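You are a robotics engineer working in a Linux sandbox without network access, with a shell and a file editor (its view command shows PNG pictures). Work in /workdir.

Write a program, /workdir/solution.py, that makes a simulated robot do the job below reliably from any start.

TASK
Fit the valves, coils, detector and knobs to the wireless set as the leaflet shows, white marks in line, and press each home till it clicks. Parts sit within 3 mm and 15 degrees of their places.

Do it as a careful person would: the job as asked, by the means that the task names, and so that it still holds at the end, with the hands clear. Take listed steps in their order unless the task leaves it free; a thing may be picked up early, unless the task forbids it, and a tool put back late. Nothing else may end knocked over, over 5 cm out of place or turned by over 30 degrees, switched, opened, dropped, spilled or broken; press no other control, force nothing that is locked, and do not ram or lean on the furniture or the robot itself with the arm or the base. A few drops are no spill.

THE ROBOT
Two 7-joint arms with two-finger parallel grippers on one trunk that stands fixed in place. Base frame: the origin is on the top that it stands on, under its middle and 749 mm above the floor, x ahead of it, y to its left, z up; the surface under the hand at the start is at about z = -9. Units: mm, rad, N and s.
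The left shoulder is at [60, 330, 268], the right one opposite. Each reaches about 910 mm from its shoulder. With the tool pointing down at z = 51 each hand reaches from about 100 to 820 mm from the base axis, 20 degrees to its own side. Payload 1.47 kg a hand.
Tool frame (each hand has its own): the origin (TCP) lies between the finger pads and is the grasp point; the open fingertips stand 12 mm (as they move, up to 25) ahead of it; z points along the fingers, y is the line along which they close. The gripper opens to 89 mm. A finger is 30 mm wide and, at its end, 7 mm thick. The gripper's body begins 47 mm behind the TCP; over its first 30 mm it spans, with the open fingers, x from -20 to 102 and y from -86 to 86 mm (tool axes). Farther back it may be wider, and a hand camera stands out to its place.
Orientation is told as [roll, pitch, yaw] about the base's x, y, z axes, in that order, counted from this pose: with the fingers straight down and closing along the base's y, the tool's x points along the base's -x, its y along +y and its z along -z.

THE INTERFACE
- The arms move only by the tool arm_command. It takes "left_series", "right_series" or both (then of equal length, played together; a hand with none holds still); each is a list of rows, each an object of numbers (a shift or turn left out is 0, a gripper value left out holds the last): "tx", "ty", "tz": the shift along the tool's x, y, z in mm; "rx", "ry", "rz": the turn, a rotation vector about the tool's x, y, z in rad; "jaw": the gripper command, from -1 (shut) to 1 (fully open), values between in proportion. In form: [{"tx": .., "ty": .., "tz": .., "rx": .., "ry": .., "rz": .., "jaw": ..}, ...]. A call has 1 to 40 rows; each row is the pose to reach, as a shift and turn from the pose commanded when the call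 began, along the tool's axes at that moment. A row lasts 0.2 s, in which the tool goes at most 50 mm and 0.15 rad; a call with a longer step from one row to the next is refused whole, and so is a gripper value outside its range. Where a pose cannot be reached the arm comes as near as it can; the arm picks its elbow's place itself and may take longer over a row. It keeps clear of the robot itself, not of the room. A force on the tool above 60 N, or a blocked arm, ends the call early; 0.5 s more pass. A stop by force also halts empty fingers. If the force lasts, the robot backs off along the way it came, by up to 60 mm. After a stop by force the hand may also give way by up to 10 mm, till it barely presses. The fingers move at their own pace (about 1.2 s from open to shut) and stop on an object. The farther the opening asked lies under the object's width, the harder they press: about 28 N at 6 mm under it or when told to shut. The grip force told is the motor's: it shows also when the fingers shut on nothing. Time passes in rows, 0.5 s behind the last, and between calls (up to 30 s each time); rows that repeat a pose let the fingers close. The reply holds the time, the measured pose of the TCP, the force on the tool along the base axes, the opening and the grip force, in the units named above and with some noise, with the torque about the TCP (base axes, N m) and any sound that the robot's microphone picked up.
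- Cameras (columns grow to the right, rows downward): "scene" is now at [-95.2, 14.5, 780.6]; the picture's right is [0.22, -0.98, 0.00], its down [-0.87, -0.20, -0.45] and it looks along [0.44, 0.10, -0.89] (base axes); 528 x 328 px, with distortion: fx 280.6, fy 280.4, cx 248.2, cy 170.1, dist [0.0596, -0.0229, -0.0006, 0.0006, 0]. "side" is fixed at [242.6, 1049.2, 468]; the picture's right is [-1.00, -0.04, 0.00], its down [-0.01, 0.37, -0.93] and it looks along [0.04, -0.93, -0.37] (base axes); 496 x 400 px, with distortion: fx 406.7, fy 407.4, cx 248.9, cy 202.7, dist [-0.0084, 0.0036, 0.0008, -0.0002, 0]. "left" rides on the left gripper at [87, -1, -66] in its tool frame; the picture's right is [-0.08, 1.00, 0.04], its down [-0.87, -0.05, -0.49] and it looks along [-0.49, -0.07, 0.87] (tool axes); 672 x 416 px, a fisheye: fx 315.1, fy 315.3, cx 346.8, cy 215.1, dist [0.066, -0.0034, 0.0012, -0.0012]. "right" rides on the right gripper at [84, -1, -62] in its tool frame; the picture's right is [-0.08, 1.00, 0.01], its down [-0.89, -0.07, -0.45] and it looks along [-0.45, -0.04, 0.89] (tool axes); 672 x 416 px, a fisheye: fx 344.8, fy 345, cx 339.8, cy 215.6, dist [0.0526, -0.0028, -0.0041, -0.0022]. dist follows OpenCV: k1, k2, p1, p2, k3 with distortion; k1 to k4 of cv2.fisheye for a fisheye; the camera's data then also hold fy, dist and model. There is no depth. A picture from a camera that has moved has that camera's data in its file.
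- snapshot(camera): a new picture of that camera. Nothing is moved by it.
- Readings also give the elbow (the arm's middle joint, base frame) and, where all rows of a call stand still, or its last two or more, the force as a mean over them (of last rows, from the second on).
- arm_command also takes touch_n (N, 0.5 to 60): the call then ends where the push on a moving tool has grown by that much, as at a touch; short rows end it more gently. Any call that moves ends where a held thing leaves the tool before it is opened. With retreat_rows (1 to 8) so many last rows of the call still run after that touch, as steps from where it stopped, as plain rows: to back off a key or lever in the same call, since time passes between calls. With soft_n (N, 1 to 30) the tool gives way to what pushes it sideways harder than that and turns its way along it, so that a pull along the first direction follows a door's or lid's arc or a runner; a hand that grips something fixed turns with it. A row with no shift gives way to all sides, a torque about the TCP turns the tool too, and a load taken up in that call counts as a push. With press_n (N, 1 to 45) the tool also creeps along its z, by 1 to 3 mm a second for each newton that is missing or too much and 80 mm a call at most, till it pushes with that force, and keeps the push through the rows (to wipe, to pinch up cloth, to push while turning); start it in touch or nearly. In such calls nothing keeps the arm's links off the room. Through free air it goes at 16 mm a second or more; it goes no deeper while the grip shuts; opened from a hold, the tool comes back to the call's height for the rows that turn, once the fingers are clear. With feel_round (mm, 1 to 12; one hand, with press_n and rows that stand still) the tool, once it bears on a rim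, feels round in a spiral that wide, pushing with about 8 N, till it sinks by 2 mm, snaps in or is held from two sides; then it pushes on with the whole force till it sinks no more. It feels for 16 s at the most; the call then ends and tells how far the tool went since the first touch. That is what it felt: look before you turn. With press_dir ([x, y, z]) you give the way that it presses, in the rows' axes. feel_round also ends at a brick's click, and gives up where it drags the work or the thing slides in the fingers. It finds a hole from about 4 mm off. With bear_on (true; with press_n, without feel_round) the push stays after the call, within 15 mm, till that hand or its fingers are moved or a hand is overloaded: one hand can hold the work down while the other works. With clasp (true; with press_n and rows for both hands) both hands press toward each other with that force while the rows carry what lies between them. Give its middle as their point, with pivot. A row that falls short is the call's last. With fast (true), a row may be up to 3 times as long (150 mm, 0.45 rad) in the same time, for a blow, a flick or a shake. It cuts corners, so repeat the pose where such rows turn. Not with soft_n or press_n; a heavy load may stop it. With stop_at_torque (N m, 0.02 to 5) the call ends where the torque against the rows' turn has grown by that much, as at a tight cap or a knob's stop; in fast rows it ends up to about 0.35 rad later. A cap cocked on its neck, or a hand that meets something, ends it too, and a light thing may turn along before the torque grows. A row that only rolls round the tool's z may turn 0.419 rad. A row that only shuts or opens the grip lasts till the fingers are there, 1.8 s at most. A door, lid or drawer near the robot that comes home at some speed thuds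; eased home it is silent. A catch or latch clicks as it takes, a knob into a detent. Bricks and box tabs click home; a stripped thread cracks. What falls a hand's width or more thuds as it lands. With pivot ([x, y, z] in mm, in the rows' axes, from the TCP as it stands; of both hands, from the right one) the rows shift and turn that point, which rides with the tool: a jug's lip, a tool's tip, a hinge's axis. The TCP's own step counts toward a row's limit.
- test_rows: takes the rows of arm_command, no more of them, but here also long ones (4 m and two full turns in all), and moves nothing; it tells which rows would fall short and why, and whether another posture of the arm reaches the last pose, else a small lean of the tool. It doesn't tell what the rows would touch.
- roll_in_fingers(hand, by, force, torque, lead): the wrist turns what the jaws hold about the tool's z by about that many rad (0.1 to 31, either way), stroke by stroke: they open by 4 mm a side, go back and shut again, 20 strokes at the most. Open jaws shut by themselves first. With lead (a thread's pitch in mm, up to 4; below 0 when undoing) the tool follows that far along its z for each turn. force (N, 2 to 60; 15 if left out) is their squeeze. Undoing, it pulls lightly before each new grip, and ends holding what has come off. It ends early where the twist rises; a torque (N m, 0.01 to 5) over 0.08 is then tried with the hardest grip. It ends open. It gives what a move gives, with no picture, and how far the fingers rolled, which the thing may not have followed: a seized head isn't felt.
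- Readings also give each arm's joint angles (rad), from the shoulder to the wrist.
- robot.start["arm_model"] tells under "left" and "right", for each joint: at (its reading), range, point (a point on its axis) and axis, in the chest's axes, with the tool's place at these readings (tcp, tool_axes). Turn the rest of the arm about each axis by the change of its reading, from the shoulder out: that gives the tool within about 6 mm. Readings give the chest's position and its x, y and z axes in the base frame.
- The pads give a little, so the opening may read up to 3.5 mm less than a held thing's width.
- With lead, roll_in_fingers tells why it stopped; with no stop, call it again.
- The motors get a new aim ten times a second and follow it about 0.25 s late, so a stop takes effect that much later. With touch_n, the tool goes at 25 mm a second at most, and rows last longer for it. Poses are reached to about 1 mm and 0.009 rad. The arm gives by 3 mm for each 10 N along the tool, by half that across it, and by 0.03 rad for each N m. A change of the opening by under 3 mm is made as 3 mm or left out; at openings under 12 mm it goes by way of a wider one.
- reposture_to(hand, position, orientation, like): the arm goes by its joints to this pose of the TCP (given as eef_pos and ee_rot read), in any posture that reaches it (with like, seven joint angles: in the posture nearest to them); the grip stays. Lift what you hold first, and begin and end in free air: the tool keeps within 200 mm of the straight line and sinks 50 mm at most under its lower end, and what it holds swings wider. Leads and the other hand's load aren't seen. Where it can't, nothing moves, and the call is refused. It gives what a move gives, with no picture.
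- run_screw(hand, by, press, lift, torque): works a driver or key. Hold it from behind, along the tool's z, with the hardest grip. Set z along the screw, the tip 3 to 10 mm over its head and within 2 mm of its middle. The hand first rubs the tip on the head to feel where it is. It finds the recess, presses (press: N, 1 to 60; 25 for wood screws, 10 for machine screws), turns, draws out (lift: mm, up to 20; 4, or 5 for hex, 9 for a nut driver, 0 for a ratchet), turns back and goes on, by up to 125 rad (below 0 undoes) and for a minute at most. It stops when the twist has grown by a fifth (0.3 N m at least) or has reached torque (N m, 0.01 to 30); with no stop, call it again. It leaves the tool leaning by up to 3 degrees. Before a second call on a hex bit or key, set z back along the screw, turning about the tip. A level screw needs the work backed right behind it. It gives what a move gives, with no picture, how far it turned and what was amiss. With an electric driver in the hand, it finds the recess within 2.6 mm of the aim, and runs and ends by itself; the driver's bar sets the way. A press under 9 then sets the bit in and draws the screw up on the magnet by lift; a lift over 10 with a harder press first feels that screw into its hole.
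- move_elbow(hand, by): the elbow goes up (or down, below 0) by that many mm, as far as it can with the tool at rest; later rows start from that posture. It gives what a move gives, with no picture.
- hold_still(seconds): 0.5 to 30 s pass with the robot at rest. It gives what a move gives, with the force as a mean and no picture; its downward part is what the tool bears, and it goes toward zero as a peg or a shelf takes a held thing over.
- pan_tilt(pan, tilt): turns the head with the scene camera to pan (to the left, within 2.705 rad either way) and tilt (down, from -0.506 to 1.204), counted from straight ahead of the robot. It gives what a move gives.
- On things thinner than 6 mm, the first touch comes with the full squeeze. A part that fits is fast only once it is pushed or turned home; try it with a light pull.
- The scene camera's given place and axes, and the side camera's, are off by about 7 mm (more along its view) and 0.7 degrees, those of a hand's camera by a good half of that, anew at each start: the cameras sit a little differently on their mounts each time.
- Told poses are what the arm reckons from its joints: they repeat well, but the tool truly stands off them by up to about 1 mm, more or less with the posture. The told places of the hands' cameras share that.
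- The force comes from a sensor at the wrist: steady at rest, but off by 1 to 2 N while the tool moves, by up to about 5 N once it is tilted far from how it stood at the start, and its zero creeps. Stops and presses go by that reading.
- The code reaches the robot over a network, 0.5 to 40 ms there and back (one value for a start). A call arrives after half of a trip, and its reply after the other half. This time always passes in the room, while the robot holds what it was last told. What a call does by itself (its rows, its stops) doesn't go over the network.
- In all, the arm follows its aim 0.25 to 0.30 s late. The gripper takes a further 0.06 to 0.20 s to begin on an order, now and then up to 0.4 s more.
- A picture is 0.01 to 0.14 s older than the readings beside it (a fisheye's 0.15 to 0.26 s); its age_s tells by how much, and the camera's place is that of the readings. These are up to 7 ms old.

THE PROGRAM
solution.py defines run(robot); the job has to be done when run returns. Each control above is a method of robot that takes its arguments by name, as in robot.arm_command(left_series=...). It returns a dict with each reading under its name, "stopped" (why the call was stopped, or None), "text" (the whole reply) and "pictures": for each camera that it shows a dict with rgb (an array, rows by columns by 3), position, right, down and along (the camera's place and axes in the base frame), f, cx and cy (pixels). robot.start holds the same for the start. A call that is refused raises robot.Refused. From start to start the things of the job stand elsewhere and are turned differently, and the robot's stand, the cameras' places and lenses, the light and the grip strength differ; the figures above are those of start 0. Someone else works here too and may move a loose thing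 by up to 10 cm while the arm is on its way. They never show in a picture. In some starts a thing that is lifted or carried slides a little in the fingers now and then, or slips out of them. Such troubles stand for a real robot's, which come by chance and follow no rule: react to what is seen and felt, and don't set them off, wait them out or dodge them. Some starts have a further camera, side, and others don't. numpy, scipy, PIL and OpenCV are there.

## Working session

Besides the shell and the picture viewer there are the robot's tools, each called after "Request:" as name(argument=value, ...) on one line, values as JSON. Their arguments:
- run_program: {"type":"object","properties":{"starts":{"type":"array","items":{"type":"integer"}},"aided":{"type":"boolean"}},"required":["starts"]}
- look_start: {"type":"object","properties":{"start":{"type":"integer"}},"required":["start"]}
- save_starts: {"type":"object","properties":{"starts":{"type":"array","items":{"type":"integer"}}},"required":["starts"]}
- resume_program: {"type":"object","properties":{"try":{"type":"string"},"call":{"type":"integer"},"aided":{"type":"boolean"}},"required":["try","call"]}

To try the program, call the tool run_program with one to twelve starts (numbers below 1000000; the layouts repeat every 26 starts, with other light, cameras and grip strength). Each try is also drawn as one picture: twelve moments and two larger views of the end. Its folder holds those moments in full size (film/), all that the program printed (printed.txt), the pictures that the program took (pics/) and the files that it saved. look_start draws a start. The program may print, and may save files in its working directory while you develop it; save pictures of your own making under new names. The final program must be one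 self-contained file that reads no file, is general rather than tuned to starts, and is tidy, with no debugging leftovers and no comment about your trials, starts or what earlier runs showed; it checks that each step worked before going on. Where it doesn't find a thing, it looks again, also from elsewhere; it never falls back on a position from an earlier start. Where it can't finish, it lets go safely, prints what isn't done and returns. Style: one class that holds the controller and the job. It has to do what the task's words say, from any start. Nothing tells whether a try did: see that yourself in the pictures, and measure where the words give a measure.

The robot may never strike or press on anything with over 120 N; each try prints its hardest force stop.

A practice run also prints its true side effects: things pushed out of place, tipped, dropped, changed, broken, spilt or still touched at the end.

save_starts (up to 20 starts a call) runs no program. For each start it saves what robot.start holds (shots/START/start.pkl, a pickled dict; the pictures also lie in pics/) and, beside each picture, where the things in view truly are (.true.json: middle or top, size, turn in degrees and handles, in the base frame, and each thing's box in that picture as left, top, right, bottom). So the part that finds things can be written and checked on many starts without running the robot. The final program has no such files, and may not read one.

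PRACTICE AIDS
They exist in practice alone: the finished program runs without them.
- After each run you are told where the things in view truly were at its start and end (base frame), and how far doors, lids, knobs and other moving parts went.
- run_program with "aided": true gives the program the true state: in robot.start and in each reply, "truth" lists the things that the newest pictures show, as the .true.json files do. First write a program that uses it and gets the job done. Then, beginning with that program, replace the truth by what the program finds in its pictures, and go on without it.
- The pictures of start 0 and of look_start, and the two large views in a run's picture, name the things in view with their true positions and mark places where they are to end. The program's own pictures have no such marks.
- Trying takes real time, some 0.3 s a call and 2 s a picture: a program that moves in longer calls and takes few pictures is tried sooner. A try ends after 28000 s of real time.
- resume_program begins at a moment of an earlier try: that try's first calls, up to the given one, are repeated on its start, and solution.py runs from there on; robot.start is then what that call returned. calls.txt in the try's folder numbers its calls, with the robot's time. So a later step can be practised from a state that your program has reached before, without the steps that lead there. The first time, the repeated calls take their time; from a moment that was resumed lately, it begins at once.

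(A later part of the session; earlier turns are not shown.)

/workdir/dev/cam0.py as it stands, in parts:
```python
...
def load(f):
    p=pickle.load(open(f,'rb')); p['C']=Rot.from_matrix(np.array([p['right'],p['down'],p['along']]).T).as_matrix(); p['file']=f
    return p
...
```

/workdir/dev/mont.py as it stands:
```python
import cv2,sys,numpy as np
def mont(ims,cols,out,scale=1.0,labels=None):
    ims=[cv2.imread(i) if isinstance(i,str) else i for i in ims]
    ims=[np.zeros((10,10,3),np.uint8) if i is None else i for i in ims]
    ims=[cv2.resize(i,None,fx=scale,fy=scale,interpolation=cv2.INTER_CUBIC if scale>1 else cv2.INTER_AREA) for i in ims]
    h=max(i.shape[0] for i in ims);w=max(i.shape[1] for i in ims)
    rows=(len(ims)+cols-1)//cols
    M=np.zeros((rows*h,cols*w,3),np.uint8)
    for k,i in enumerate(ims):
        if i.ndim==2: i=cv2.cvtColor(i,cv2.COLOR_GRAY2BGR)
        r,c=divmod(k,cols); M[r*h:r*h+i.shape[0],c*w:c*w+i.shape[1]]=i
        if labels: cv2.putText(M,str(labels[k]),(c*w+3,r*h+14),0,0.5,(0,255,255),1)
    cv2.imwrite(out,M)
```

```bash
cd /workdir && cat dev/metro.py dev/m_parts.py dev/m_set.py dev/truth_dump.py dev/cam0.py; ls runs/008_start3 runs/008_start3/pics; cat runs/008_start3/printed.txt | head -80
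```

```text
from cam0 import *
from types import SimpleNamespace as NS
from scipy.spatial import ConvexHull
from scipy.optimize import least_squares
from mont import mont
import itertools
np.set_printoptions(precision=3,suppress=True,linewidth=200)
def box(c,s): return np.array(list(itertools.product((-.5,.5),repeat=3)))*s+c
def lathe(prof,at=(0,0,0),axis=2,n=48):
    a=np.arange(n)*2*np.pi/n
    P=np.concatenate([np.c_[r*np.cos(a),r*np.sin(a),np.full(n,z)] for r,z in prof])
    return np.roll(P,axis-2,axis=1)+at
def planes(P): return np.unique(ConvexHull(P).equations.round(5),axis=0)
def hidden(o,X,pl,eps=0.3):
    D=X-o; L=np.linalg.norm(D,axis=1); den=D@pl[:,:3].T; num=-(pl[:,:3]@o+pl[:,3])
    t=num/np.where(abs(den)<1e-9,1e-9,den)
    t0=np.where(den<0,t,0).max(1); t1=np.where(den>=0,t,9).min(1)
    return (t0<t1)&(t0<1-eps/L)
def tool(p,h):
    r=p['read']; return np.array(r[h+'_eef_pos']),Rot.from_euler('xyz',r[h+'_ee_rot']).as_matrix()@R0
def samples(p,model,C,o,occ=(),step=2.5):
    out=[];off=0; PL=[planes(P) for m,P in model]
    for k,(m,P) in enumerate(model):
        if m!='skip':
            a=P.mean(0)-o; a/=np.linalg.norm(a); e=np.linalg.svd(a[None])[2][1:]
            xy=((P-o)@e.T/((P-o)@a)[:,None]*1000).astype(np.float32)
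            i=cv2.convexHull(xy,returnPoints=False)[:,0]; j=np.roll(i,-1)
            uv=proj(p,P,C,o); seg=np.linalg.norm(uv[j]-uv[i],axis=1)+1e-9; cum=np.r_[0,np.cumsum(seg)]
            n=int(np.clip(cum[-1]/step,8,80)); s=(np.arange(n)+.5)*cum[-1]/n; kk=np.searchsorted(cum,s)-1; t=(s-cum[kk])/seg[kk]
            X=P[i[kk]]*(1-t[:,None])+P[j[kk]]*t[:,None]; u=proj(p,X,C,o); d=proj(p,X+(P[j[kk]]-P[i[kk]])*1e-3,C,o)-u
            nn=np.c_[d[:,1],-d[:,0]]; nn/=np.linalg.norm(nn,axis=1)[:,None]+1e-12
            nn*=np.sign(((u-uv.mean(0))*nn).sum())
            ok=(u>6).all(1)&(u<[666,410]).all(1)
            for l,pl in enumerate(PL+list(occ)):
                if l!=k and ok.any(): ok&=~hidden(o,X,pl)
            out+=[(off+i[kk[z]],off+j[kk[z]],t[z],*u[z],*nn[z],k) for z in np.where(ok)[0]]
        off+=len(P)
    return np.array(out)
W={'white':[1,1,1],'dark':[-1,-1,-1],'brass':[1,.6,-1.6],'red':[2,-1,-1],'green':[-1.5,1.5,0],'blue':[-1,-1,2],'yellow':[1,1,-2],'orange':[1.5,0,-1.5],'purple':[.5,-2,1.5]}
def edges(p,S,model,r):
    t=np.arange(-r-1,r+1.01,.25); U=(S[:,None,3:5]+S[:,None,5:7]*t[:,None]).astype(np.float32)
    if 'fl' not in p: p['fl']=cv2.GaussianBlur(p['rgb'].astype(np.float32),(0,0),.6)
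    I=cv2.remap(p['fl'],U[...,0],U[...,1],cv2.INTER_CUBIC); G=I[:,:-6]-I[:,6:]; t=t[3:-3]
    mats=[model[int(k)][0] for k in S[:,7]]
    w=np.array([W.get(m,[0,0,0]) for m in mats],float)
    g=np.linalg.norm(G,axis=2)*((G*w[:,None]).sum(2)>=0)
    b=np.argmax(g*np.exp(-.5*(t/r)**2),1); m=(abs(t-t[b][:,None])<=1.25); gb=g[np.arange(len(b)),b]
    ww=np.maximum(g-0.5*gb[:,None],0)*m+1e-9; d=(ww*t).sum(1)/ww.sum(1)
    return d,(gb>10)&(abs(d)<r)
def fingers(p,h):
    t,R=tool(p,h); w=p['read'][h+'_gripper_width']/2
    return [planes(np.r_[box([0,s*(w+4),-5],[38,16,44]),box([0,s*(w+20),-50],[42,50,40])]@R.T+t) for s in(-1,1)]
def solve(views,build,par,free,radii,prior={},out=None):
    def cam(p,par):
        h=p['h']; t,R=tool(p,h); c=[par[h[0]+k] for k in('x','y','z','a','b','c')]
        return p['C']@Rot.from_rotvec(np.array(c[3:])/1000).as_matrix(),p['position']+R@c[:3]+[par.get(p['file']+k,0) for k in 'xyz']
    for r in radii:
        model=build(NS(**par)); obs=[]
        for p in views:
            S=samples(p,model,*cam(p,par),fingers(p,p['h'])); d,ok=edges(p,S,model,r); S=S[ok]; S[:,3:5]+=S[:,5:7]*d[ok,None]; obs.append(S)
        def res(x):
            q=dict(par,**dict(zip(free,x))); V=np.concatenate([P for m,P in build(NS(**q))]); o=[]
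            for p,S in zip(views,obs):
                X=V[S[:,0].astype(int)]*(1-S[:,2:3])+V[S[:,1].astype(int)]*S[:,2:3]
                u=proj(p,X,*cam(p,q)); c=np.array([p['cx'],p['cy']]); h=p['h'][0]
                u=c+(u-c)*(1+q.get(h+'f',0)/1000)+[q.get(h+'u',0),q.get(h+'v',0)]
                o.append(((u-S[:,3:5])*S[:,5:7]).sum(1))
            return np.concatenate(o+[[q[k]/sd for k,sd in prior.items()]])
        x=np.array([par[k] for k in free],float)
        for it in range(3):
            f=res(x)
            if it==0: J=np.array([(res(x+1e-4*e)-f)/1e-4 for e in np.eye(len(x))]).T
            w=1/(1+(f/(0.25*r))**2); w[len(w)-len(prior):]=1
            x-=np.linalg.solve(J.T@(J*w[:,None])+1e-2*np.eye(len(x)),J.T@(f*w))
        par=dict(par,**dict(zip(free,x))); f=res(x); print(r,len(f),'mad',np.median(abs(f)).round(3))
    if out:
        ims=[]; model=build(NS(**par))
        for p in views[::out[0]]:
            S=samples(p,model,*cam(p,par),fingers(p,p['h'])); z=out[1]; lo=np.maximum(S[:,3:5].min(0).astype(int)-12,0); hi=S[:,3:5].max(0).astype(int)+12
            im=cv2.resize(p['rgb'][lo[1]:hi[1],lo[0]:hi[0],::-1].copy(),None,fx=z,fy=z,interpolation=cv2.INTER_CUBIC)
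            for s in S: cv2.circle(im,tuple(np.round((s[3:5]-lo+.5)*z-.5).astype(int)),1,(0,0,255),-1)
            ims.append(im)
        mont(ims,out[2],'../v/a.png')
    return par
def vs(pat,h):
    o=[load(f) for f in sorted(glob.glob(pat))]
    st=pickle.load(open('/workdir/shots/15/start.pkl','rb')); sp=st['pictures'][h]; C0=np.array([sp['right'],sp['down'],sp['along']]).T
    for p in o:
        p['h']=h
        if h+'_eef_pos' not in p['read']:
            R=Rot.from_matrix(p['C']@C0.T); p['read']={h+'_eef_pos':p['position']-R.apply(sp['position']-st[h+'_eef_pos']),h+'_ee_rot':R.as_euler('xyz'),h+'_gripper_width':88.8}
    return o
from metro import *
P15=pickle.load(open('par15b.pk','rb')); cal={h+k:P15[h+k] for h in'lr' for k in 'xyzabc'}
def place(q,M,lie=True):
    R=rz(q.yaw/1000)@Rot.from_rotvec([q.tilt/1000,0,0]).as_matrix()@rz(q.roll/1000)
    return [(m,P@R.T+[q.x,q.y,q.z]) for m,P in M]
def pins(q,d): return [('any',lathe([(q.pr,0),(q.pr,-q.pl+2),(q.pt,-q.pl)],(s*d,0,0),n=16)) for s in(-1,1)]
def coil(q): return place(q,[('dark',box([0,0,q.bh/2],[q.bl,q.bw,q.bh])),('any',lathe([(q.R,-q.t),(q.R,q.t)],(0,0,q.c),axis=1)),('any',lathe([(q.r,q.t),(q.r,q.t+.05)],(0,0,q.c),axis=1))]+pins(q,9))
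def det(q): return place(q,[('dark',box([0,0,q.bh/2],[q.bl,q.bw,q.bh]))]+[('any',box([s*q.ux,0,(q.bh+q.top)/2],[q.ul,q.uw,q.top-q.bh])) for s in(-1,1)]+pins(q,16))
ZS=[30,36,42,48,54,60,66,72,77,81]
def valve(q): return place(q,[('any',lathe([(q.r-q.ch,0),(q.r,q.ch),(q.r,q.h)])),('any',lathe([(getattr(q,f'b{z}'),z) for z in ZS]+[(2,q.top)])),('any',lathe([(q.pr,-14.2),(q.pr,-q.pe)],(0,0,q.pz),axis=1,n=12))])
def knob(q): return place(q,[('dark',lathe([(q.R,0),(q.R,q.h0),(q.r,q.h1)])),('any',lathe([(q.r,q.h1),(q.r,q.h)])),('white',box([0,q.m0,q.h+.05],[q.mw,q.ml,.1])),('white',box([0,q.m1,q.h2],[q.mw,q.ml1,.1]))])
def small(q): return place(q,[('dark',lathe([(q.r,0),(q.r,q.h)]))])
def go(V,b,c,yaw,tilt,cz,roll,sh,posefree,n,fix={}):
    R=rz(np.radians(yaw))@Rot.from_rotvec([np.radians(tilt),0,0]).as_matrix(); o=np.array(c)-R@[0,0,cz]
    par=dict(cal,x=o[0],y=o[1],z=o[2],yaw=np.radians(yaw)*1000,tilt=np.radians(tilt)*1000,roll=roll*1000,**sh,**fix); per={p['file']+k:0 for p in V for k in'xyz'}; par.update(per)
    par=solve(V,b,par,posefree+list(per),[6,4],prior={k:.3 for k in per})
    par=solve(V,b,par,posefree+list(sh)+list(per),[5,4,3,2,2],prior={k:.3 for k in per},out=(1,2,4))
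    print(n,{k:round(float(v),2) for k,v in par.items() if k not in per and k not in cal})
    return cv2.imread('../v/a.png')
r4='../runs/004_start15/';r7='../runs/007_start15/'
pf=['x','y','z','yaw','tilt']
I=[go(vs(r4+'*orange.pkl','left'),coil,[296,455,7],86,91,29,0,dict(bh=14,bl=36,bw=18,R=29,t=8,c=41,r=17,pr=2,pl=12,pt=1),pf,'orange'),
go(vs(r4+'*purple.pkl','left'),coil,[450,463,7],-145+90,91,23,0,dict(bh=14,bl=36,bw=18,R=23,t=8,c=35,r=11,pr=2,pl=12,pt=1),pf,'purple'),
go(vs(r7+'*crystal.pkl','right'),det,[171,-10,8],-100,90,10.5,0,dict(bh=13,bl=50,bw=18,ux=16,top=33,ul=4,uw=14,pr=2,pl=12,pt=1),pf,'det')]
mont(I,1,'../v/a.png')
from metro import *
def build(q):
    M=[]
    for x,c in zip((q.v0,q.v1,q.v2,q.v3),('red','yellow','green','blue')):
        M.append((c,lathe([(q.rr,0),(q.rr,q.hr)],(x,q.vy,0))))
        M.append(('skip',lathe([(q.ro-.5,0),(q.ro-.5,q.hs-.5)],(x,q.vy,0))))
        M.append(('white',lathe([(q.ro,q.hs-.1),(q.ro,q.hs)],(x,q.vy,0))))
        M.append(('dark',lathe([(q.ri,q.hi-.1),(q.ri,q.hi)],(x,q.vy,0))))
        M.append(('white',box([x,q.my,q.hm/2],[q.mw,q.ml,q.hm])))
    for x in(q.k0,q.k2):
        for a in range(-8,9):
            P=box([0,q.tr,.05],[1.2,q.tl,.1]) if a else np.array([[x_,y_,z_] for x_,y_ in((0,q.t0),(-q.tw,q.t1),(q.tw,q.t1)) for z_ in(0,.1)])
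            M.append(('white',P@rz(np.radians(a*q.ta)).T+[x,q.ky,0]))
    for x in(q.k0,q.k1,q.k2): M.append(('white',lathe([(q.sr,q.sh-.1),(q.sr,q.sh)],(x,q.ky,0))))
    for c,x,y,l,w,h,d in(('purple',q.px,q.py,q.pl,q.pw,q.ph,q.pd),('orange',q.ox,q.oy,q.pl,q.pw,q.ph,q.pd),('white',q.dx,q.dy,q.dl,q.dw,q.dh,q.dd)):
        M.append((c,box([x,y,h-.05],[l,w,.1])))
        for s in(-1,1): M.append(('dark',lathe([(q.hole,h),(q.hole,h+.05)],(x+s*d,y,0))))
    for a in(-1,1):
        for b in(-1,1): M.append(('brass',lathe([(q.scr,0),(q.scr,q.sch)],(a*q.scx,b*q.scy,0))))
    R=rz(q.yaw/1000)@Rot.from_rotvec([q.tx/1000,q.ty/1000,0]).as_matrix()
    return [(m,P*q.s/1000@R.T+[q.x,q.y,q.z]) for m,P in M]
pose=dict(x=331,y=19,z=63,yaw=np.radians(-84)*1000,s=995,tx=0,ty=0)
shape=dict(v0=-58,v1=6,v2=70,v3=134,vy=42.5,rr=25.3,hr=.3,ro=18.5,hs=19,ri=15.5,hi=19.2,my=18.8,mw=3,ml=14,hm=.4,k0=14,k1=74,k2=134,ky=-41.5,tr=26.7,tl=4.5,t0=24.5,t1=33,tw=4.5,ta=15,sr=2.5,sh=15,px=-130,py=-41,ox=-130,oy=44,pl=43,pw=24,ph=12,pd=9.6,dx=-60,dy=-41,dl=58,dw=24,dh=12,dd=17,hole=2.6,scr=2.7,sch=1,scx=160,scy=73)
cal={h+k:0 for h in'lr' for k in 'xyzabc'}
if __name__=='__main__':
    V=vs('../runs/007_start15/*setright.pkl','right')+vs('../runs/007_start15/*setleft.pkl','left')
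    par={**pose,**shape,**cal}
    par=solve(V,build,par,['x','y','z','yaw']+list(cal),[8,8,6,4,3])
    per={p['file']+k:0 for p in V for k in'xyz'}
    par=solve(V,build,par,['x','y','z','yaw']+list(cal)+[k for k in shape if k not in('hi',)],[3,2,1.5])
    print({k:round(float(v),2) for k,v in par.items()})
    par.update(per); ex={h+k:0 for h in'lr' for k in'fuv'}; par.update(ex)
    par=solve(V,build,par,['x','y','z','yaw','tx','ty']+list(cal)+[k for k in shape if k not in('hi',)]+list(per)+list(ex),[2,1.5,1.5],prior={k:1.0 for k in per},out=(9,2,2))
    print({k:round(float(v),2) for k,v in par.items() if k not in per}); print(np.array([par[k] for k in per]).reshape(-1,3).T.round(2))
    pickle.dump(par,open('par15.pk','wb'))
import json,glob,sys
def things(s):
    out={}
    for f in glob.glob(f'/workdir/shots/{s}/pics/*.true.json'):
        for t in json.load(open(f))['things']:
            out[(t['name'],tuple(t['centre']))]=t
    return list(out.values())
if __name__=='__main__':
  for s in map(int,sys.argv[1:]):
    print('start',s)
    for t in sorted(things(s),key=lambda t:t['name']):
        print('  ',t['name'],t['centre'],t['size'],t['yaw'],t['tilt'],t['foot_top_z'],{k:v for k,v in t.items() if k not in('name','centre','size','yaw','tilt','foot_top_z','box')})
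import numpy as np, cv2, pickle, glob
from scipy.spatial.transform import Rotation as Rot
R0=np.diag([-1.,1,-1])
def rz(a): return Rot.from_rotvec([0,0,a]).as_matrix()
def load(f):
    p=pickle.load(open(f,'rb')); p['C']=Rot.from_matrix(np.array([p['right'],p['down'],p['along']]).T).as_matrix(); p['file']=f
    return p
def proj(p,X,C=None,o=None):
    C=p['C'] if C is None else C; o=p['position'] if o is None else o
    Y=(X-o)@C; r=np.hypot(Y[...,0],Y[...,1])+1e-12; k=p['dist']
    t=np.arctan2(r,Y[...,2]); t2=t*t; d=t*(1+t2*(k[0]+t2*(k[1]+t2*(k[2]+t2*k[3]))))/r
    return np.stack([p['cx']+p['f']*Y[...,0]*d,p['cy']+p['fy']*Y[...,1]*d],-1)
def samp(p,X,**kw):
    uv=proj(p,X,**kw).astype(np.float32)
    return cv2.remap(p['rgb'],uv[...,0],uv[...,1],cv2.INTER_CUBIC)
runs/008_start3:
calls.pk
calls.txt
film
film.png
pics
printed.txt
solution.py

runs/008_start3/pics:
000_left.json
000_left.png
000_right.json
000_right.png
000_scene.json
000_scene.png
000_side.json
000_side.png
001_left.json
001_left.png
002_right.json
002_right.png
009_left.json
009_left.png
013_left.json
013_left.png
017_left.json
017_left.png
021_left.json
021_left.png
024_left.json
024_left.png
028_left.json
028_left.png
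032_left.json
032_left.png
036_left.json
036_left.png
042_right.json
042_right.png
045_right.json
045_right.png
049_right.json
049_right.png
053_right.json
053_right.png
056_right.json
056_right.png
060_right.json
060_right.png
064_right.json
064_right.png
068_right.json
068_right.png
072_scene.json
072_scene.png
  #1 __init__/f snap left cpu 0.2
  #2 __init__/f snap right cpu 0.0
  #3 rise/move/f r t1.3 p[378.7, -99.0, 349.9] F[-0.1, -0.2, 0.1] w88.8 g0.2  
left 130 540 90 [0.77 4.37 1.79 4.08 3.32] [-1.19  0.04 -0.05  1.66  0.03  1.96 -2.88]
  #4 swing/swing/f r t3.4 p[420.6, -489.2, 376.9] F[-0.1, -0.2, 0.3] w88.8 g0.1  
  #5 travel/swing/f r t5.5 p[106.8, -720.4, 402.2] F[-0.1, -0.5, -0.1] w88.8 g0.1  
  #6 travel/swing/f l t8.5 p[181.6, 666.2, 340.4] F[0.5, -0.1, -0.2] w88.8 g0.1  
  #7 f r t9.5 p[107.6, -720.3, 402.4] F[-0.1, -0.5, -0.1] w88.8 g0.1 {'seconds': 0.5} 
  #8 f snap left cpu 0.0
left 430 500 180 [0.8  1.64 2.67 2.39 3.44] [-1.46 -0.8   0.52  2.31  0.66  1.42 -1.21]
  #9 travel/swing/f l t12.3 p[362.7, 505.7, 350.0] F[0.0, -0.4, -0.2] w88.8 g0.0  
  #10 f r t13.3 p[107.5, -720.3, 402.4] F[0.0, -0.4, -0.2] w88.8 g0.0 {'seconds': 0.5} 
  #11 f snap left cpu 0.0
left 760 380 0 [ inf  inf  inf 3.41  inf] [ 0.39  0.41 -0.33  1.21 -0.2   1.42  2.14]
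  #12 travel/swing/f l t17.9 p[672.9, 309.3, 361.4] F[0.0, -0.2, 0.1] w88.8 g0.1  
  #13 f r t18.9 p[107.5, -720.4, 402.4] F[-0.1, -0.5, -0.2] w88.8 g0.2 {'seconds': 0.5} 
  #14 f snap left cpu 0.0
left 760 60 90 [ inf 2.79 2.51 4.58 3.05] [ 0.86 -0.17 -0.63  2.13  0.4   0.59 -1.29]
  #15 travel/swing/f l t23.6 p[593.0, 176.8, 339.1] F[0.4, -0.3, 0.0] w88.8 g0.0  
  #16 f r t24.6 p[107.5, -720.4, 402.4] F[-0.1, -0.4, -0.2] w88.8 g0.1 {'seconds': 0.5} 
  #17 f snap left cpu 0.0
left 450 220 0 [0.88 2.67 1.59 3.52 2.44] [-0.19  0.33  0.54  1.29 -0.07  1.88 -2.91]
  #18 travel/swing/f l t27.2 p[517.7, 214.0, 350.1] F[0.4, -0.5, -0.3] w88.8 g0.1  
  #19 f r t28.2 p[107.5, -720.3, 402.4] F[-0.1, -0.4, -0.1] w88.8 g0.1 {'seconds': 0.5} 
  #20 f snap left cpu 0.0
left 420 -30 -90 [ inf 2.96  inf 3.82  inf] [ 1.23  0.3  -0.23  1.32 -0.23  1.66  1.95]
  #21 travel/swing/f l t34.4 p[381.3, -86.0, 349.9] F[0.2, -0.5, -0.4] w88.8 g0.2  
  #22 f r t35.5 p[107.5, -720.4, 402.4] F[-0.1, -0.3, -0.3] w88.8 g0.0 {'seconds': 0.5} 
  #23 f snap left cpu 0.0
left 250 200 90 [1.44 2.56 2.05 3.75 2.77] [-0.08 -0.67  0.13  2.25  0.32  1.7  -1.62]
  #24 travel/swing/f l t40.3 p[302.2, 236.2, 355.9] F[0.3, -0.3, -0.3] w88.8 g0.1  
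  #25 f r t41.3 p[107.5, -720.4, 402.4] F[-0.2, -0.3, -0.2] w88.8 g0.0 {'seconds': 0.5} 
  #26 f snap left cpu 0.0
left 110 100 180 [1.17 1.87 2.43 2.4  3.86] [ 0.36 -0.88  0.69  2.13  0.32  1.74  0.79]
  #27 travel/swing/f l t44.8 p[107.0, 53.5, 364.9] F[0.4, -0.4, -0.5] w88.8 g0.1  
  #28 f r t45.8 p[107.5, -720.4, 402.4] F[-0.2, -0.4, -0.3] w88.8 g0.1 {'seconds': 0.5} 
  #29 f snap left cpu 0.0
  #30 swing/swing/f l t48.4 p[376.7, 338.0, 420.7] F[0.1, -0.2, -0.5] w88.8 g0.1  
  #31 travel/swing/f l t50.2 p[105.0, 719.7, 401.2] F[0.3, -0.2, -0.6] w88.8 g0.0  
right 130 540 90 [0.17  inf 1.12 4.07 2.33] [-1.22  0.05 -0.07  1.66  0.13  2.01 -2.78]
  #32 travel/swing/f r t51.5 p[186.9, -653.0, 339.9] F[0.0, 0.6, 0.2] w88.8 g0.1  
  #33 f r t52.5 p[186.5, -653.2, 339.7] F[0.0, 0.0, -0.1] w88.8 g0.0 {'seconds': 0.5} 
  #34 f snap right cpu 0.0
right 430 500 180 [0.8  1.64 2.69 2.38 3.48] [-1.45 -0.88  0.53  2.4   0.76  1.3  -1.13]
  #35 travel/swing/f r t55.1 p[375.3, -510.0, 347.6] F[-0.2, -0.5, -0.5] w88.8 g0.1  
  #36 f r t56.1 p[375.5, -510.1, 348.1] F[-0.1, -0.5, -0.3] w88.8 g0.0 {'seconds': 0.5} 
  #37 f snap right cpu 0.0
right 760 380 0 [ inf  inf  inf 4.26  inf] [-0.    0.53  0.28  1.   -0.5   1.68  2.36]
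  #38 travel/swing/f r t60.9 p[663.9, -319.6, 357.1] F[-0.2, -0.2, -0.2] w88.8 g0.0  
  #39 f r t61.9 p[663.9, -319.4, 357.2] F[-0.3, -0.2, -0.3] w88.8 g0.1 {'seconds': 0.5} 
  #40 f snap right cpu 0.0
right 760 60 90 [2.32 2.89 2.63 4.54 3.03] [ 1.82 -0.31 -1.55  1.92  0.26  0.7  -1.63]
  #41 travel/swing/f r t67.1 p[628.4, -169.8, 352.1] F[-0.1, -0.3, -0.3] w88.8 g0.0  
  #42 f r t68.1 p[628.3, -169.7, 352.1] F[0.0, -0.3, -0.4] w88.8 g0.0 {'seconds': 0.5} 
  #43 f snap right cpu 0.0
right 450 220 0 [0.78 2.86 1.92 3.67 2.93] [-0.05  0.33  0.3   1.26  0.08  1.95 -2.85]
  #44 travel/swing/f r t71.0 p[504.8, -210.8, 347.8] F[-0.2, 0.0, -0.1] w88.8 g0.1  
  #45 f r t72.0 p[504.8, -210.3, 348.2] F[-0.3, -0.1, 0.0] w88.8 g0.0 {'seconds': 0.5} 
  #46 f snap right cpu 0.0
right 420 -30 -90 [ inf 2.99  inf 3.87  inf] [ 1.22  0.4  -0.22  1.2  -0.27  1.82  2.04]
  #47 travel/swing/f r t78.3 p[384.1, 72.9, 348.2] F[-0.4, 0.0, -0.5] w88.8 g0.0  
  #48 f r t79.3 p[384.3, 72.9, 348.3] F[-0.4, -0.1, -0.5] w88.8 g0.0 {'seconds': 0.5} 
  #49 f snap right cpu 0.0
right 250 200 90 [1.46 2.64 2.1  3.76 2.73] [-0.11 -0.75  0.13  2.34  0.42  1.61 -1.54]
  #50 travel/swing/f r t84.1 p[306.4, -223.0, 352.6] F[0.0, 0.1, 0.0] w88.8 g0.0  
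  #51 f r t85.1 p[306.4, -222.9, 352.9] F[0.0, 0.1, 0.0] w88.8 g0.0 {'seconds': 0.5} 
  #52 f snap right cpu 0.0
right 110 100 180 [1.91 1.9  2.46 2.41 3.63] [ 0.91 -0.87  0.34  2.33  0.06  1.55  0.63]
  #53 travel/swing/f r t88.4 p[131.7, -84.8, 363.6] F[-0.5, -0.3, 0.0] w88.8 g0.0  
  #54 f r t89.4 p[131.9, -84.8, 363.6] F[-0.4, -0.3, -0.1] w88.8 g0.0 {'seconds': 0.5} 
  #55 f snap right cpu 0.0
  #56 swing/swing/f r t91.7 p[377.0, -351.8, 399.7] F[-0.2, 0.1, -0.5] w88.8 g0.1  
  #57 travel/swing/f r t94.5 p[108.5, -719.7, 402.1] F[0.2, 0.1, -0.4] w88.8 g0.0  
  #58 f snap scene cpu 0.0
```

```bash
cd /workdir && python3 -c "
import sys,glob; sys.path.insert(0,'dev')
from mont import mont
f=sorted(glob.glob('runs/008_start3/pics/*.png')); print(f)
f=[x for x in f if 'side' not in x]
mont(f,4,'v/a.png',0.72,[x.split('/')[-1] for x in f])
"
```

```text
['runs/008_start3/pics/000_left.png', 'runs/008_start3/pics/000_right.png', 'runs/008_start3/pics/000_scene.png', 'runs/008_start3/pics/000_side.png', 'runs/008_start3/pics/001_left.png', 'runs/008_start3/pics/002_right.png', 'runs/008_start3/pics/009_left.png', 'runs/008_start3/pics/013_left.png', 'runs/008_start3/pics/017_left.png', 'runs/008_start3/pics/021_left.png', 'runs/008_start3/pics/024_left.png', 'runs/008_start3/pics/028_left.png', 'runs/008_start3/pics/032_left.png', 'runs/008_start3/pics/036_left.png', 'runs/008_start3/pics/042_right.png', 'runs/008_start3/pics/045_right.png', 'runs/008_start3/pics/049_right.png', 'runs/008_start3/pics/053_right.png', 'runs/008_start3/pics/056_right.png', 'runs/008_start3/pics/060_right.png', 'runs/008_start3/pics/064_right.png', 'runs/008_start3/pics/068_right.png', 'runs/008_start3/pics/072_scene.png']
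```

View /workdir/v/a.png

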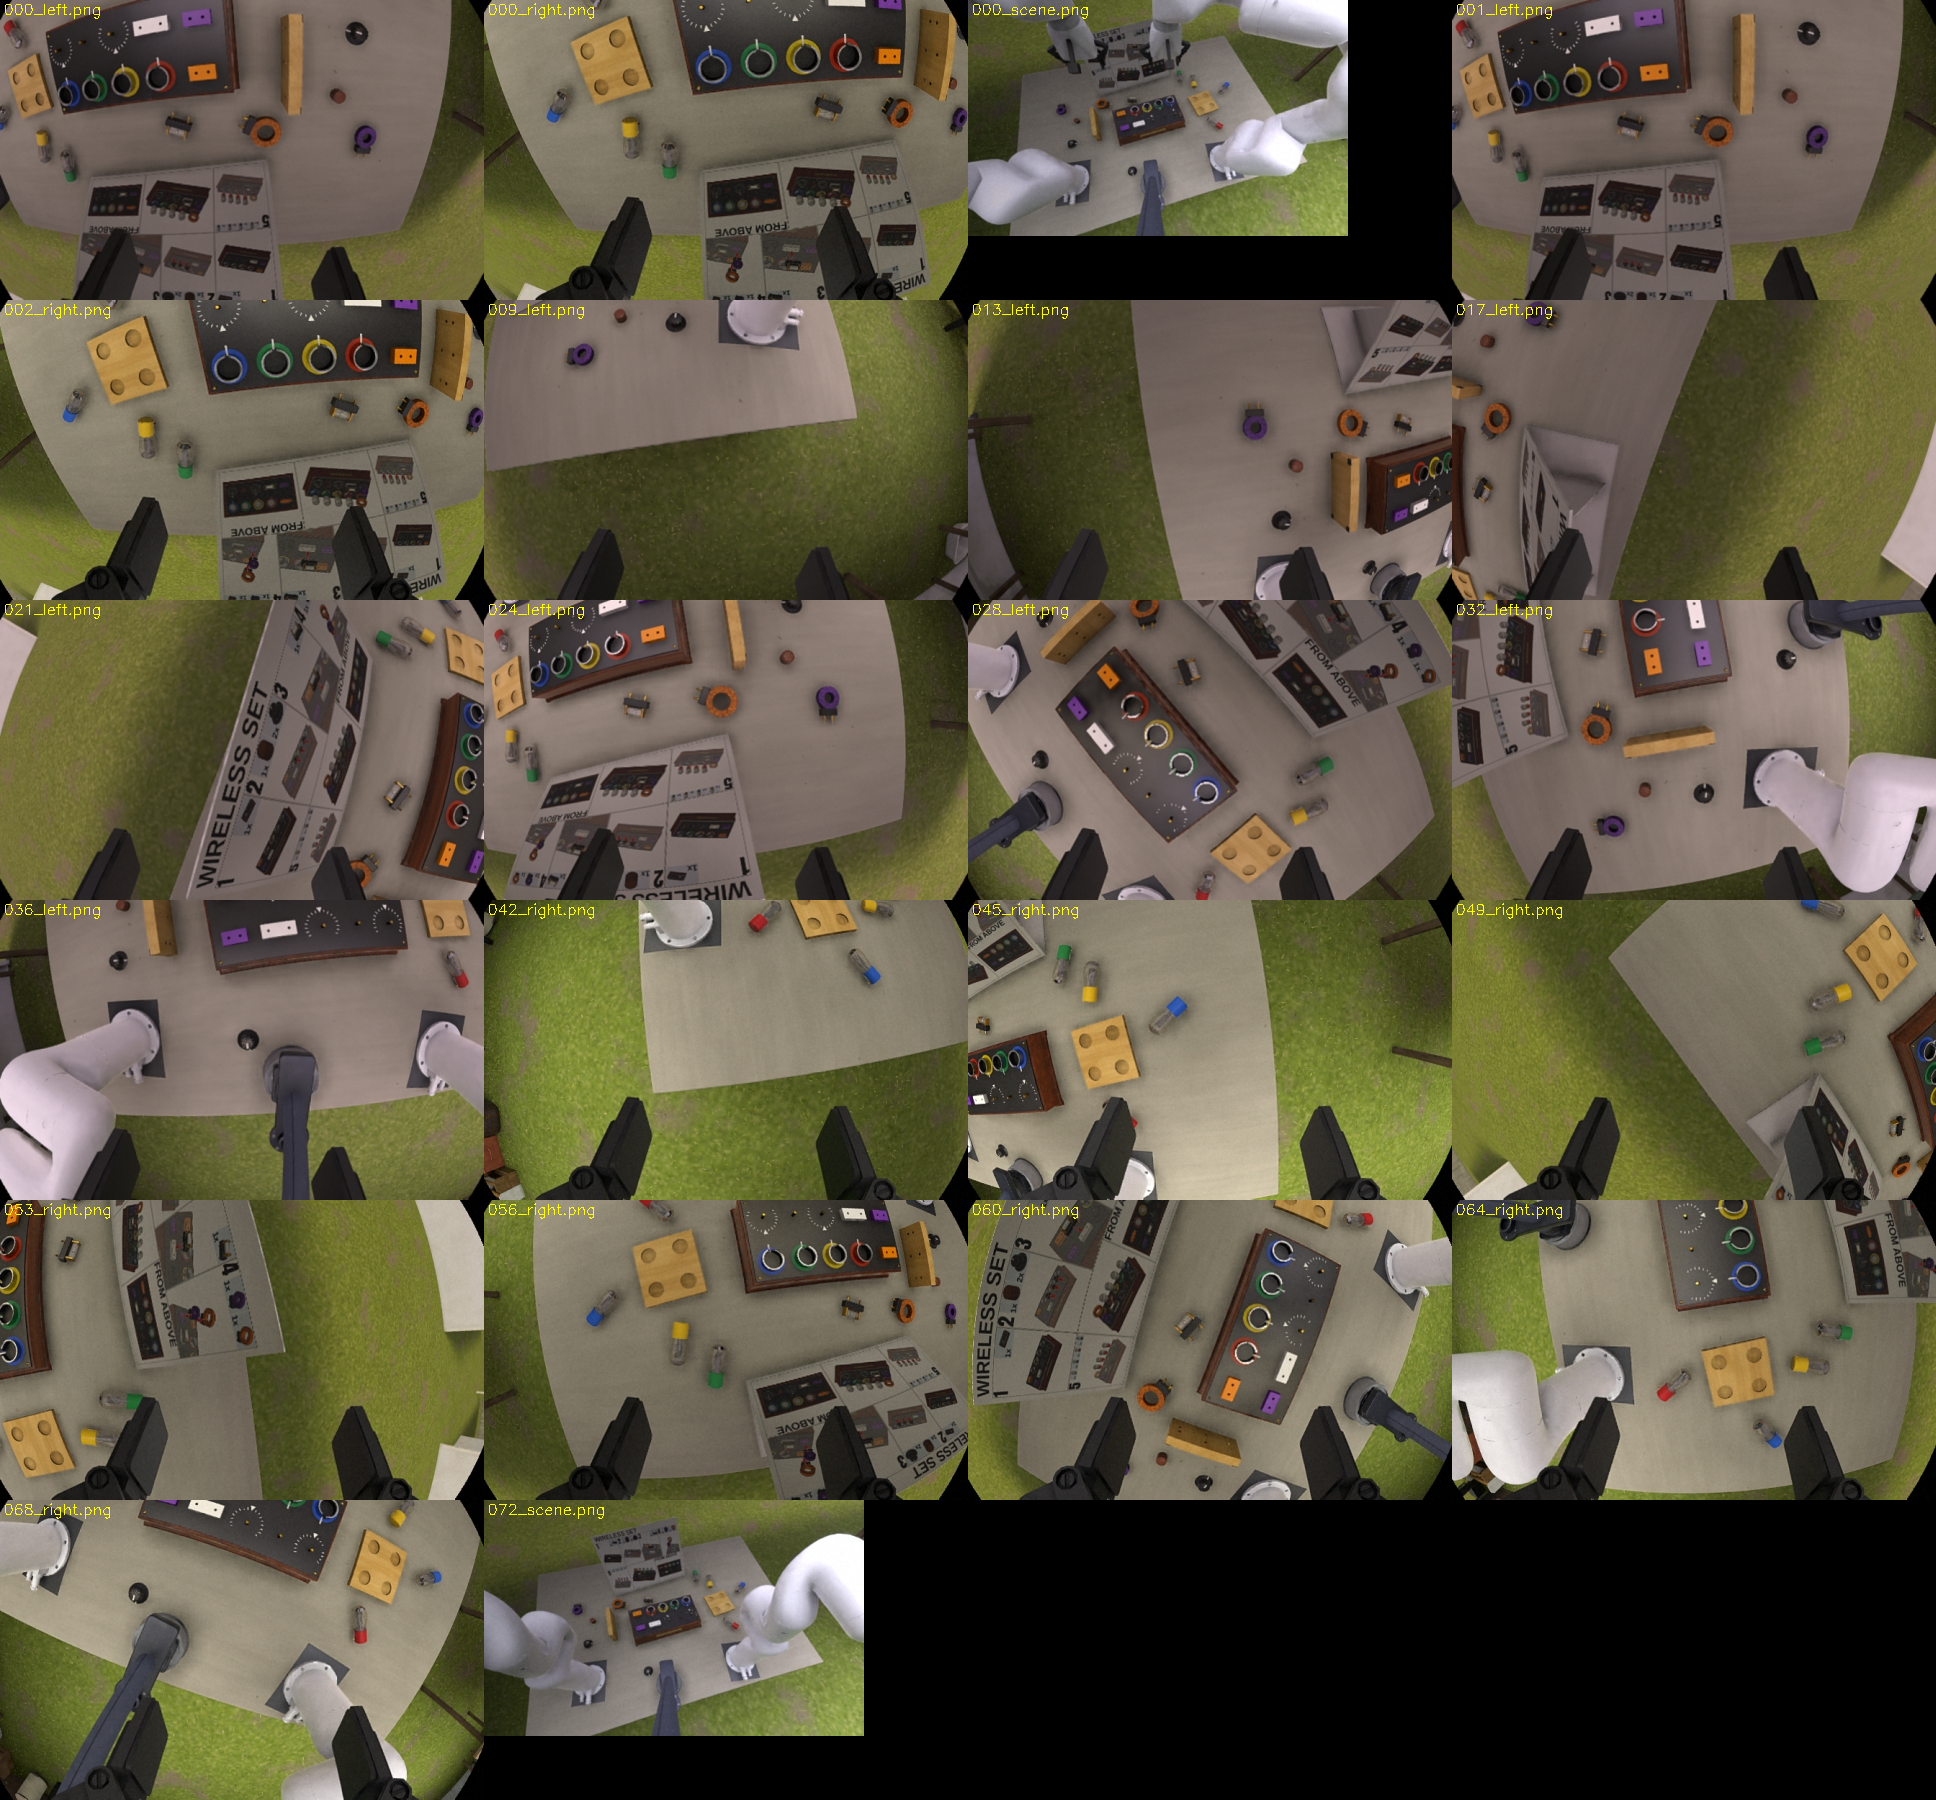

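```bash
cd /workdir && python3 -c "
import sys,glob; sys.path.insert(0,'dev')
from mont import mont
f=sorted(glob.glob('runs/008_start10/pics/*.png'))[6:]
mont(f[:16],4,'v/a.png',0.6,[x.split('/')[-1] for x in f])
"; python3 dev/truth_dump.py 10 3
```

```text
start 10
   blue valve [913.0, -238.0, 11.0] [38.0, 39.0, 87.0] -147.0 87 [-15.0, 36.0] {}
   coil block [309.0, 4.0, 4.0] [84.0, 158.0, 21.0] -4.0 0 [-7.0, 14.0] {}
   crystal detector [213.0, -52.0, 3.0] [53.0, 19.0, 47.0] 170.0 90 [-7.0, 12.0] {}
   green valve [879.0, 99.0, 11.0] [38.0, 39.0, 87.0] 97.0 87 [-15.0, 36.0] {}
   leaflet [668.0, 259.0, 128.0] [427.0, 196.0, 270.0] -2.0 0 [-7.0, 263.0] {}
   orange coil [546.0, 104.0, 3.0] [61.0, 19.0, 86.0] 85.0 91 [-8.0, 13.0] {}
   purple coil [235.0, -162.0, 3.0] [48.0, 19.0, 74.0] 35.0 91 [-8.0, 13.0] {}
   red valve [769.0, -182.0, 11.0] [38.0, 39.0, 87.0] 110.0 87 [-15.0, 36.0] {}
   small knob [165.0, 163.0, 6.0] [25.0, 25.0, 25.0] 7.0 0 [-7.0, 19.0] {}
   tuning knob [132.0, -227.0, 6.0] [46.0, 46.0, 25.0] 58.0 0 [-7.0, 19.0] {}
   tuning knob [154.0, 73.0, 6.0] [46.0, 46.0, 25.0] -21.0 0 [-7.0, 19.0] {}
   wireless set [518.0, -201.0, 37.0] [369.0, 190.0, 87.0] -134.0 0 [-7.0, 81.0] {}
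   yellow valve [696.0, 76.0, 11.0] [38.0, 39.0, 87.0] -163.0 87 [-14.0, 37.0] {}
start 3
   blue valve [429.0, -440.0, 16.0] [34.0, 35.0, 79.0] -124.0 87 [-7.0, 39.0] {}
   coil block [294.0, 235.0, 38.0] [76.0, 142.0, 19.0] 98.0 90 [0.0, 76.0] {}
   crystal detector [426.0, 59.0, 8.0] [47.0, 17.0, 43.0] 78.0 90 [0.0, 17.0] {}
   green valve [542.0, -218.0, 16.0] [34.0, 35.0, 79.0] -87.0 87 [-7.0, 38.0] {}
   leaflet [617.0, 54.0, 127.0] [402.0, 184.0, 254.0] -77.0 0 [0.0, 254.0] {}
   orange coil [420.0, 205.0, 8.0] [55.0, 17.0, 78.0] 161.0 91 [-1.0, 17.0] {}
   purple coil [423.0, 415.0, 8.0] [44.0, 17.0, 66.0] -87.0 91 [-1.0, 17.0] {}
   red valve [234.0, -334.0, 16.0] [34.0, 35.0, 79.0] 146.0 87 [-7.0, 38.0] {}
   small knob [341.0, 334.0, 11.0] [23.0, 23.0, 23.0] -127.0 0 [0.0, 23.0] {}
   tuning knob [62.0, 84.0, 11.0] [42.0, 42.0, 23.0] 99.0 0 [0.0, 23.0] {}
   tuning knob [226.0, 351.0, 11.0] [42.0, 42.0, 23.0] 177.0 0 [0.0, 23.0] {}
   valve block [359.0, -309.0, 6.0] [119.0, 123.0, 11.0] -76.0 0 [0.0, 11.0] {}
   wireless set [296.0, -15.0, 39.0] [332.0, 171.0, 79.0] -80.0 0 [0.0, 79.0] {}
   yellow valve [501.0, -287.0, 16.0] [34.0, 35.0, 79.0] 94.0 87 [-7.0, 38.0] {}
```

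View /workdir/v/a.png

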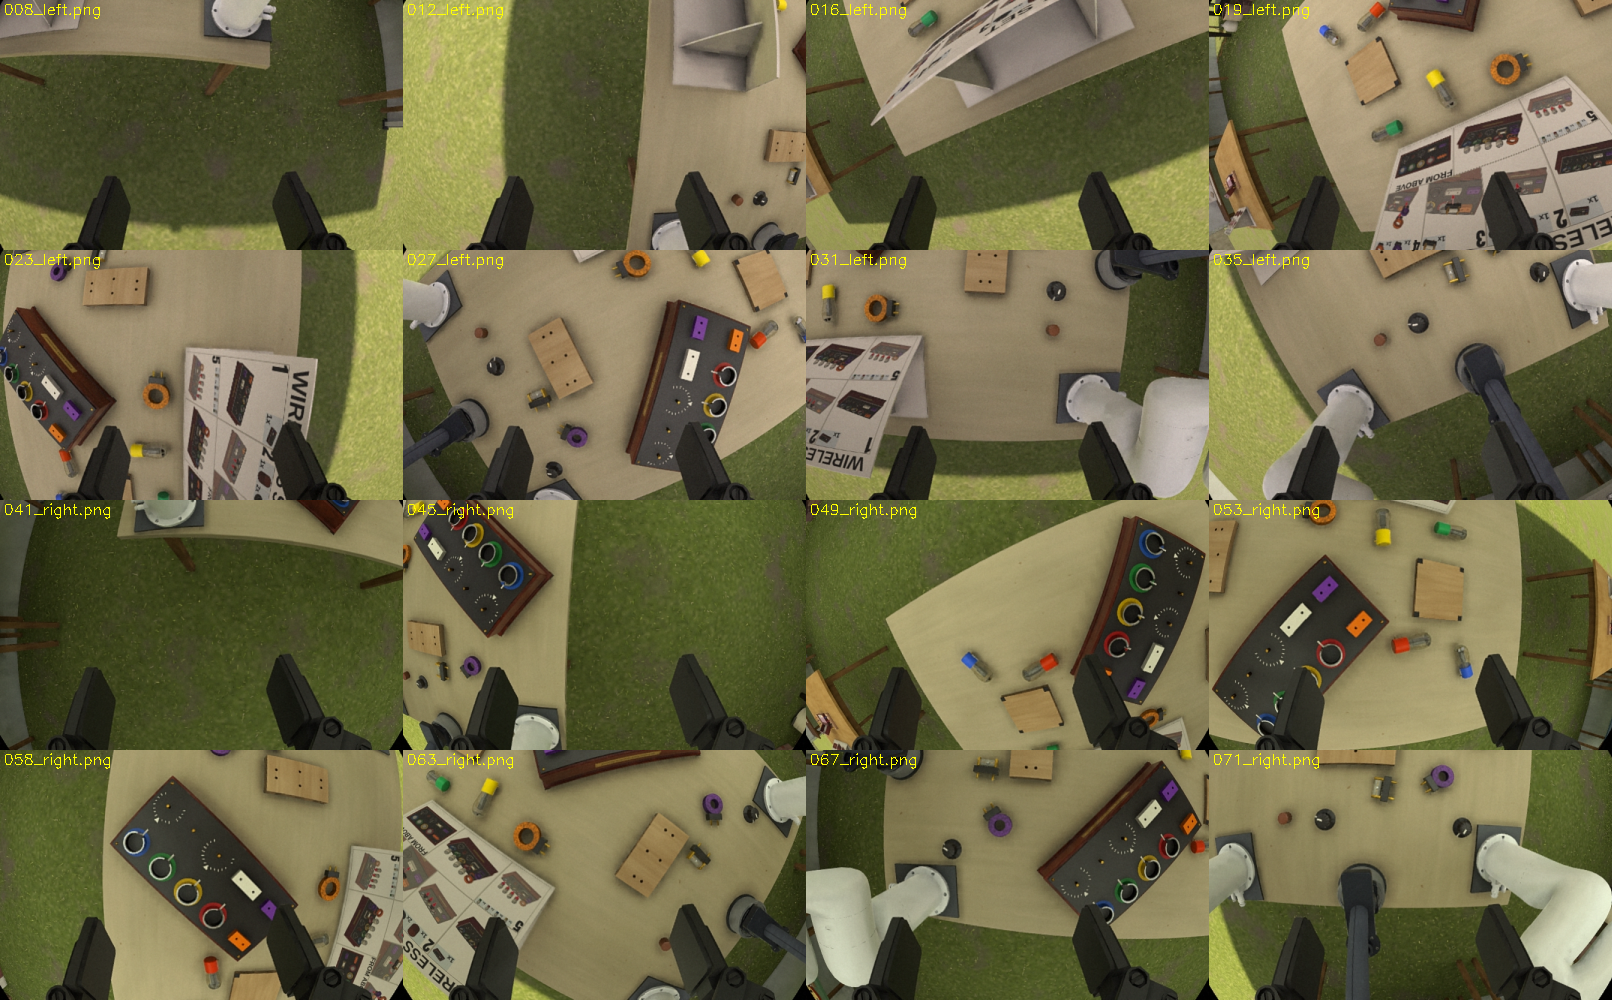

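```bash
cd /workdir && ls runs/004_start15/*.pkl runs/007_start15/*.pkl | xargs -n1 basename | tr '\n' ' '; cd dev; python3 -c "
import glob,pickle,re
from mont import mont
ims=[];L=[];seen={}
for f in sorted(glob.glob('../runs/00[47]_start15/*.pkl')):
    k=re.sub(r'[\d_]','',f.split('/')[-1]); seen.setdefault(k,[]).append(f)
for k,fs in seen.items():
    if 'set' in k or 'leaf' in k: continue
    for f in fs[:1]+fs[-1:]:
        p=pickle.load(open(f,'rb'))
        if 'rgb' in p: ims.append(p['rgb'][70:310,200:480,::-1].copy()); L.append(f.split('/')[-1])
mont(ims[:18],6,'../v/a.png',1.1,L)
"
```

```text
000_leaf.pkl 001_leaf.pkl 002_leaf.pkl 003_leaf.pkl 004_leaf.pkl 005_leaf.pkl 006_leaf.pkl 007_set.pkl 008_set.pkl 009_setlow.pkl 010_setlow.pkl 011_valve.pkl 012_valve.pkl 013_valve.pkl 014_valve.pkl 015_set.pkl 016_setlow.pkl 017_setlow.pkl 018_orange.pkl 019_orange.pkl 020_orange.pkl 021_purple.pkl 022_purple.pkl 023_purple.pkl 024_small.pkl 025_small.pkl 026_small.pkl 000_setright.pkl 001_setright.pkl 002_setright.pkl 003_setright.pkl 004_setright.pkl 005_setright.pkl 006_setright.pkl 007_setright.pkl 008_setright.pkl 009_crystal.pkl 010_crystal.pkl 011_crystal.pkl 012_crystal.pkl 013_green.pkl 014_green.pkl 015_green.pkl 016_green.pkl 017_setleft.pkl 018_setleft.pkl 019_setleft.pkl 020_setleft.pkl 021_setleft.pkl 022_setleft.pkl 023_setleft.pkl 024_setleft.pkl 025_setleft.pkl 026_tuning.pkl 027_tuning.pkl 028_tuning.pkl 
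```

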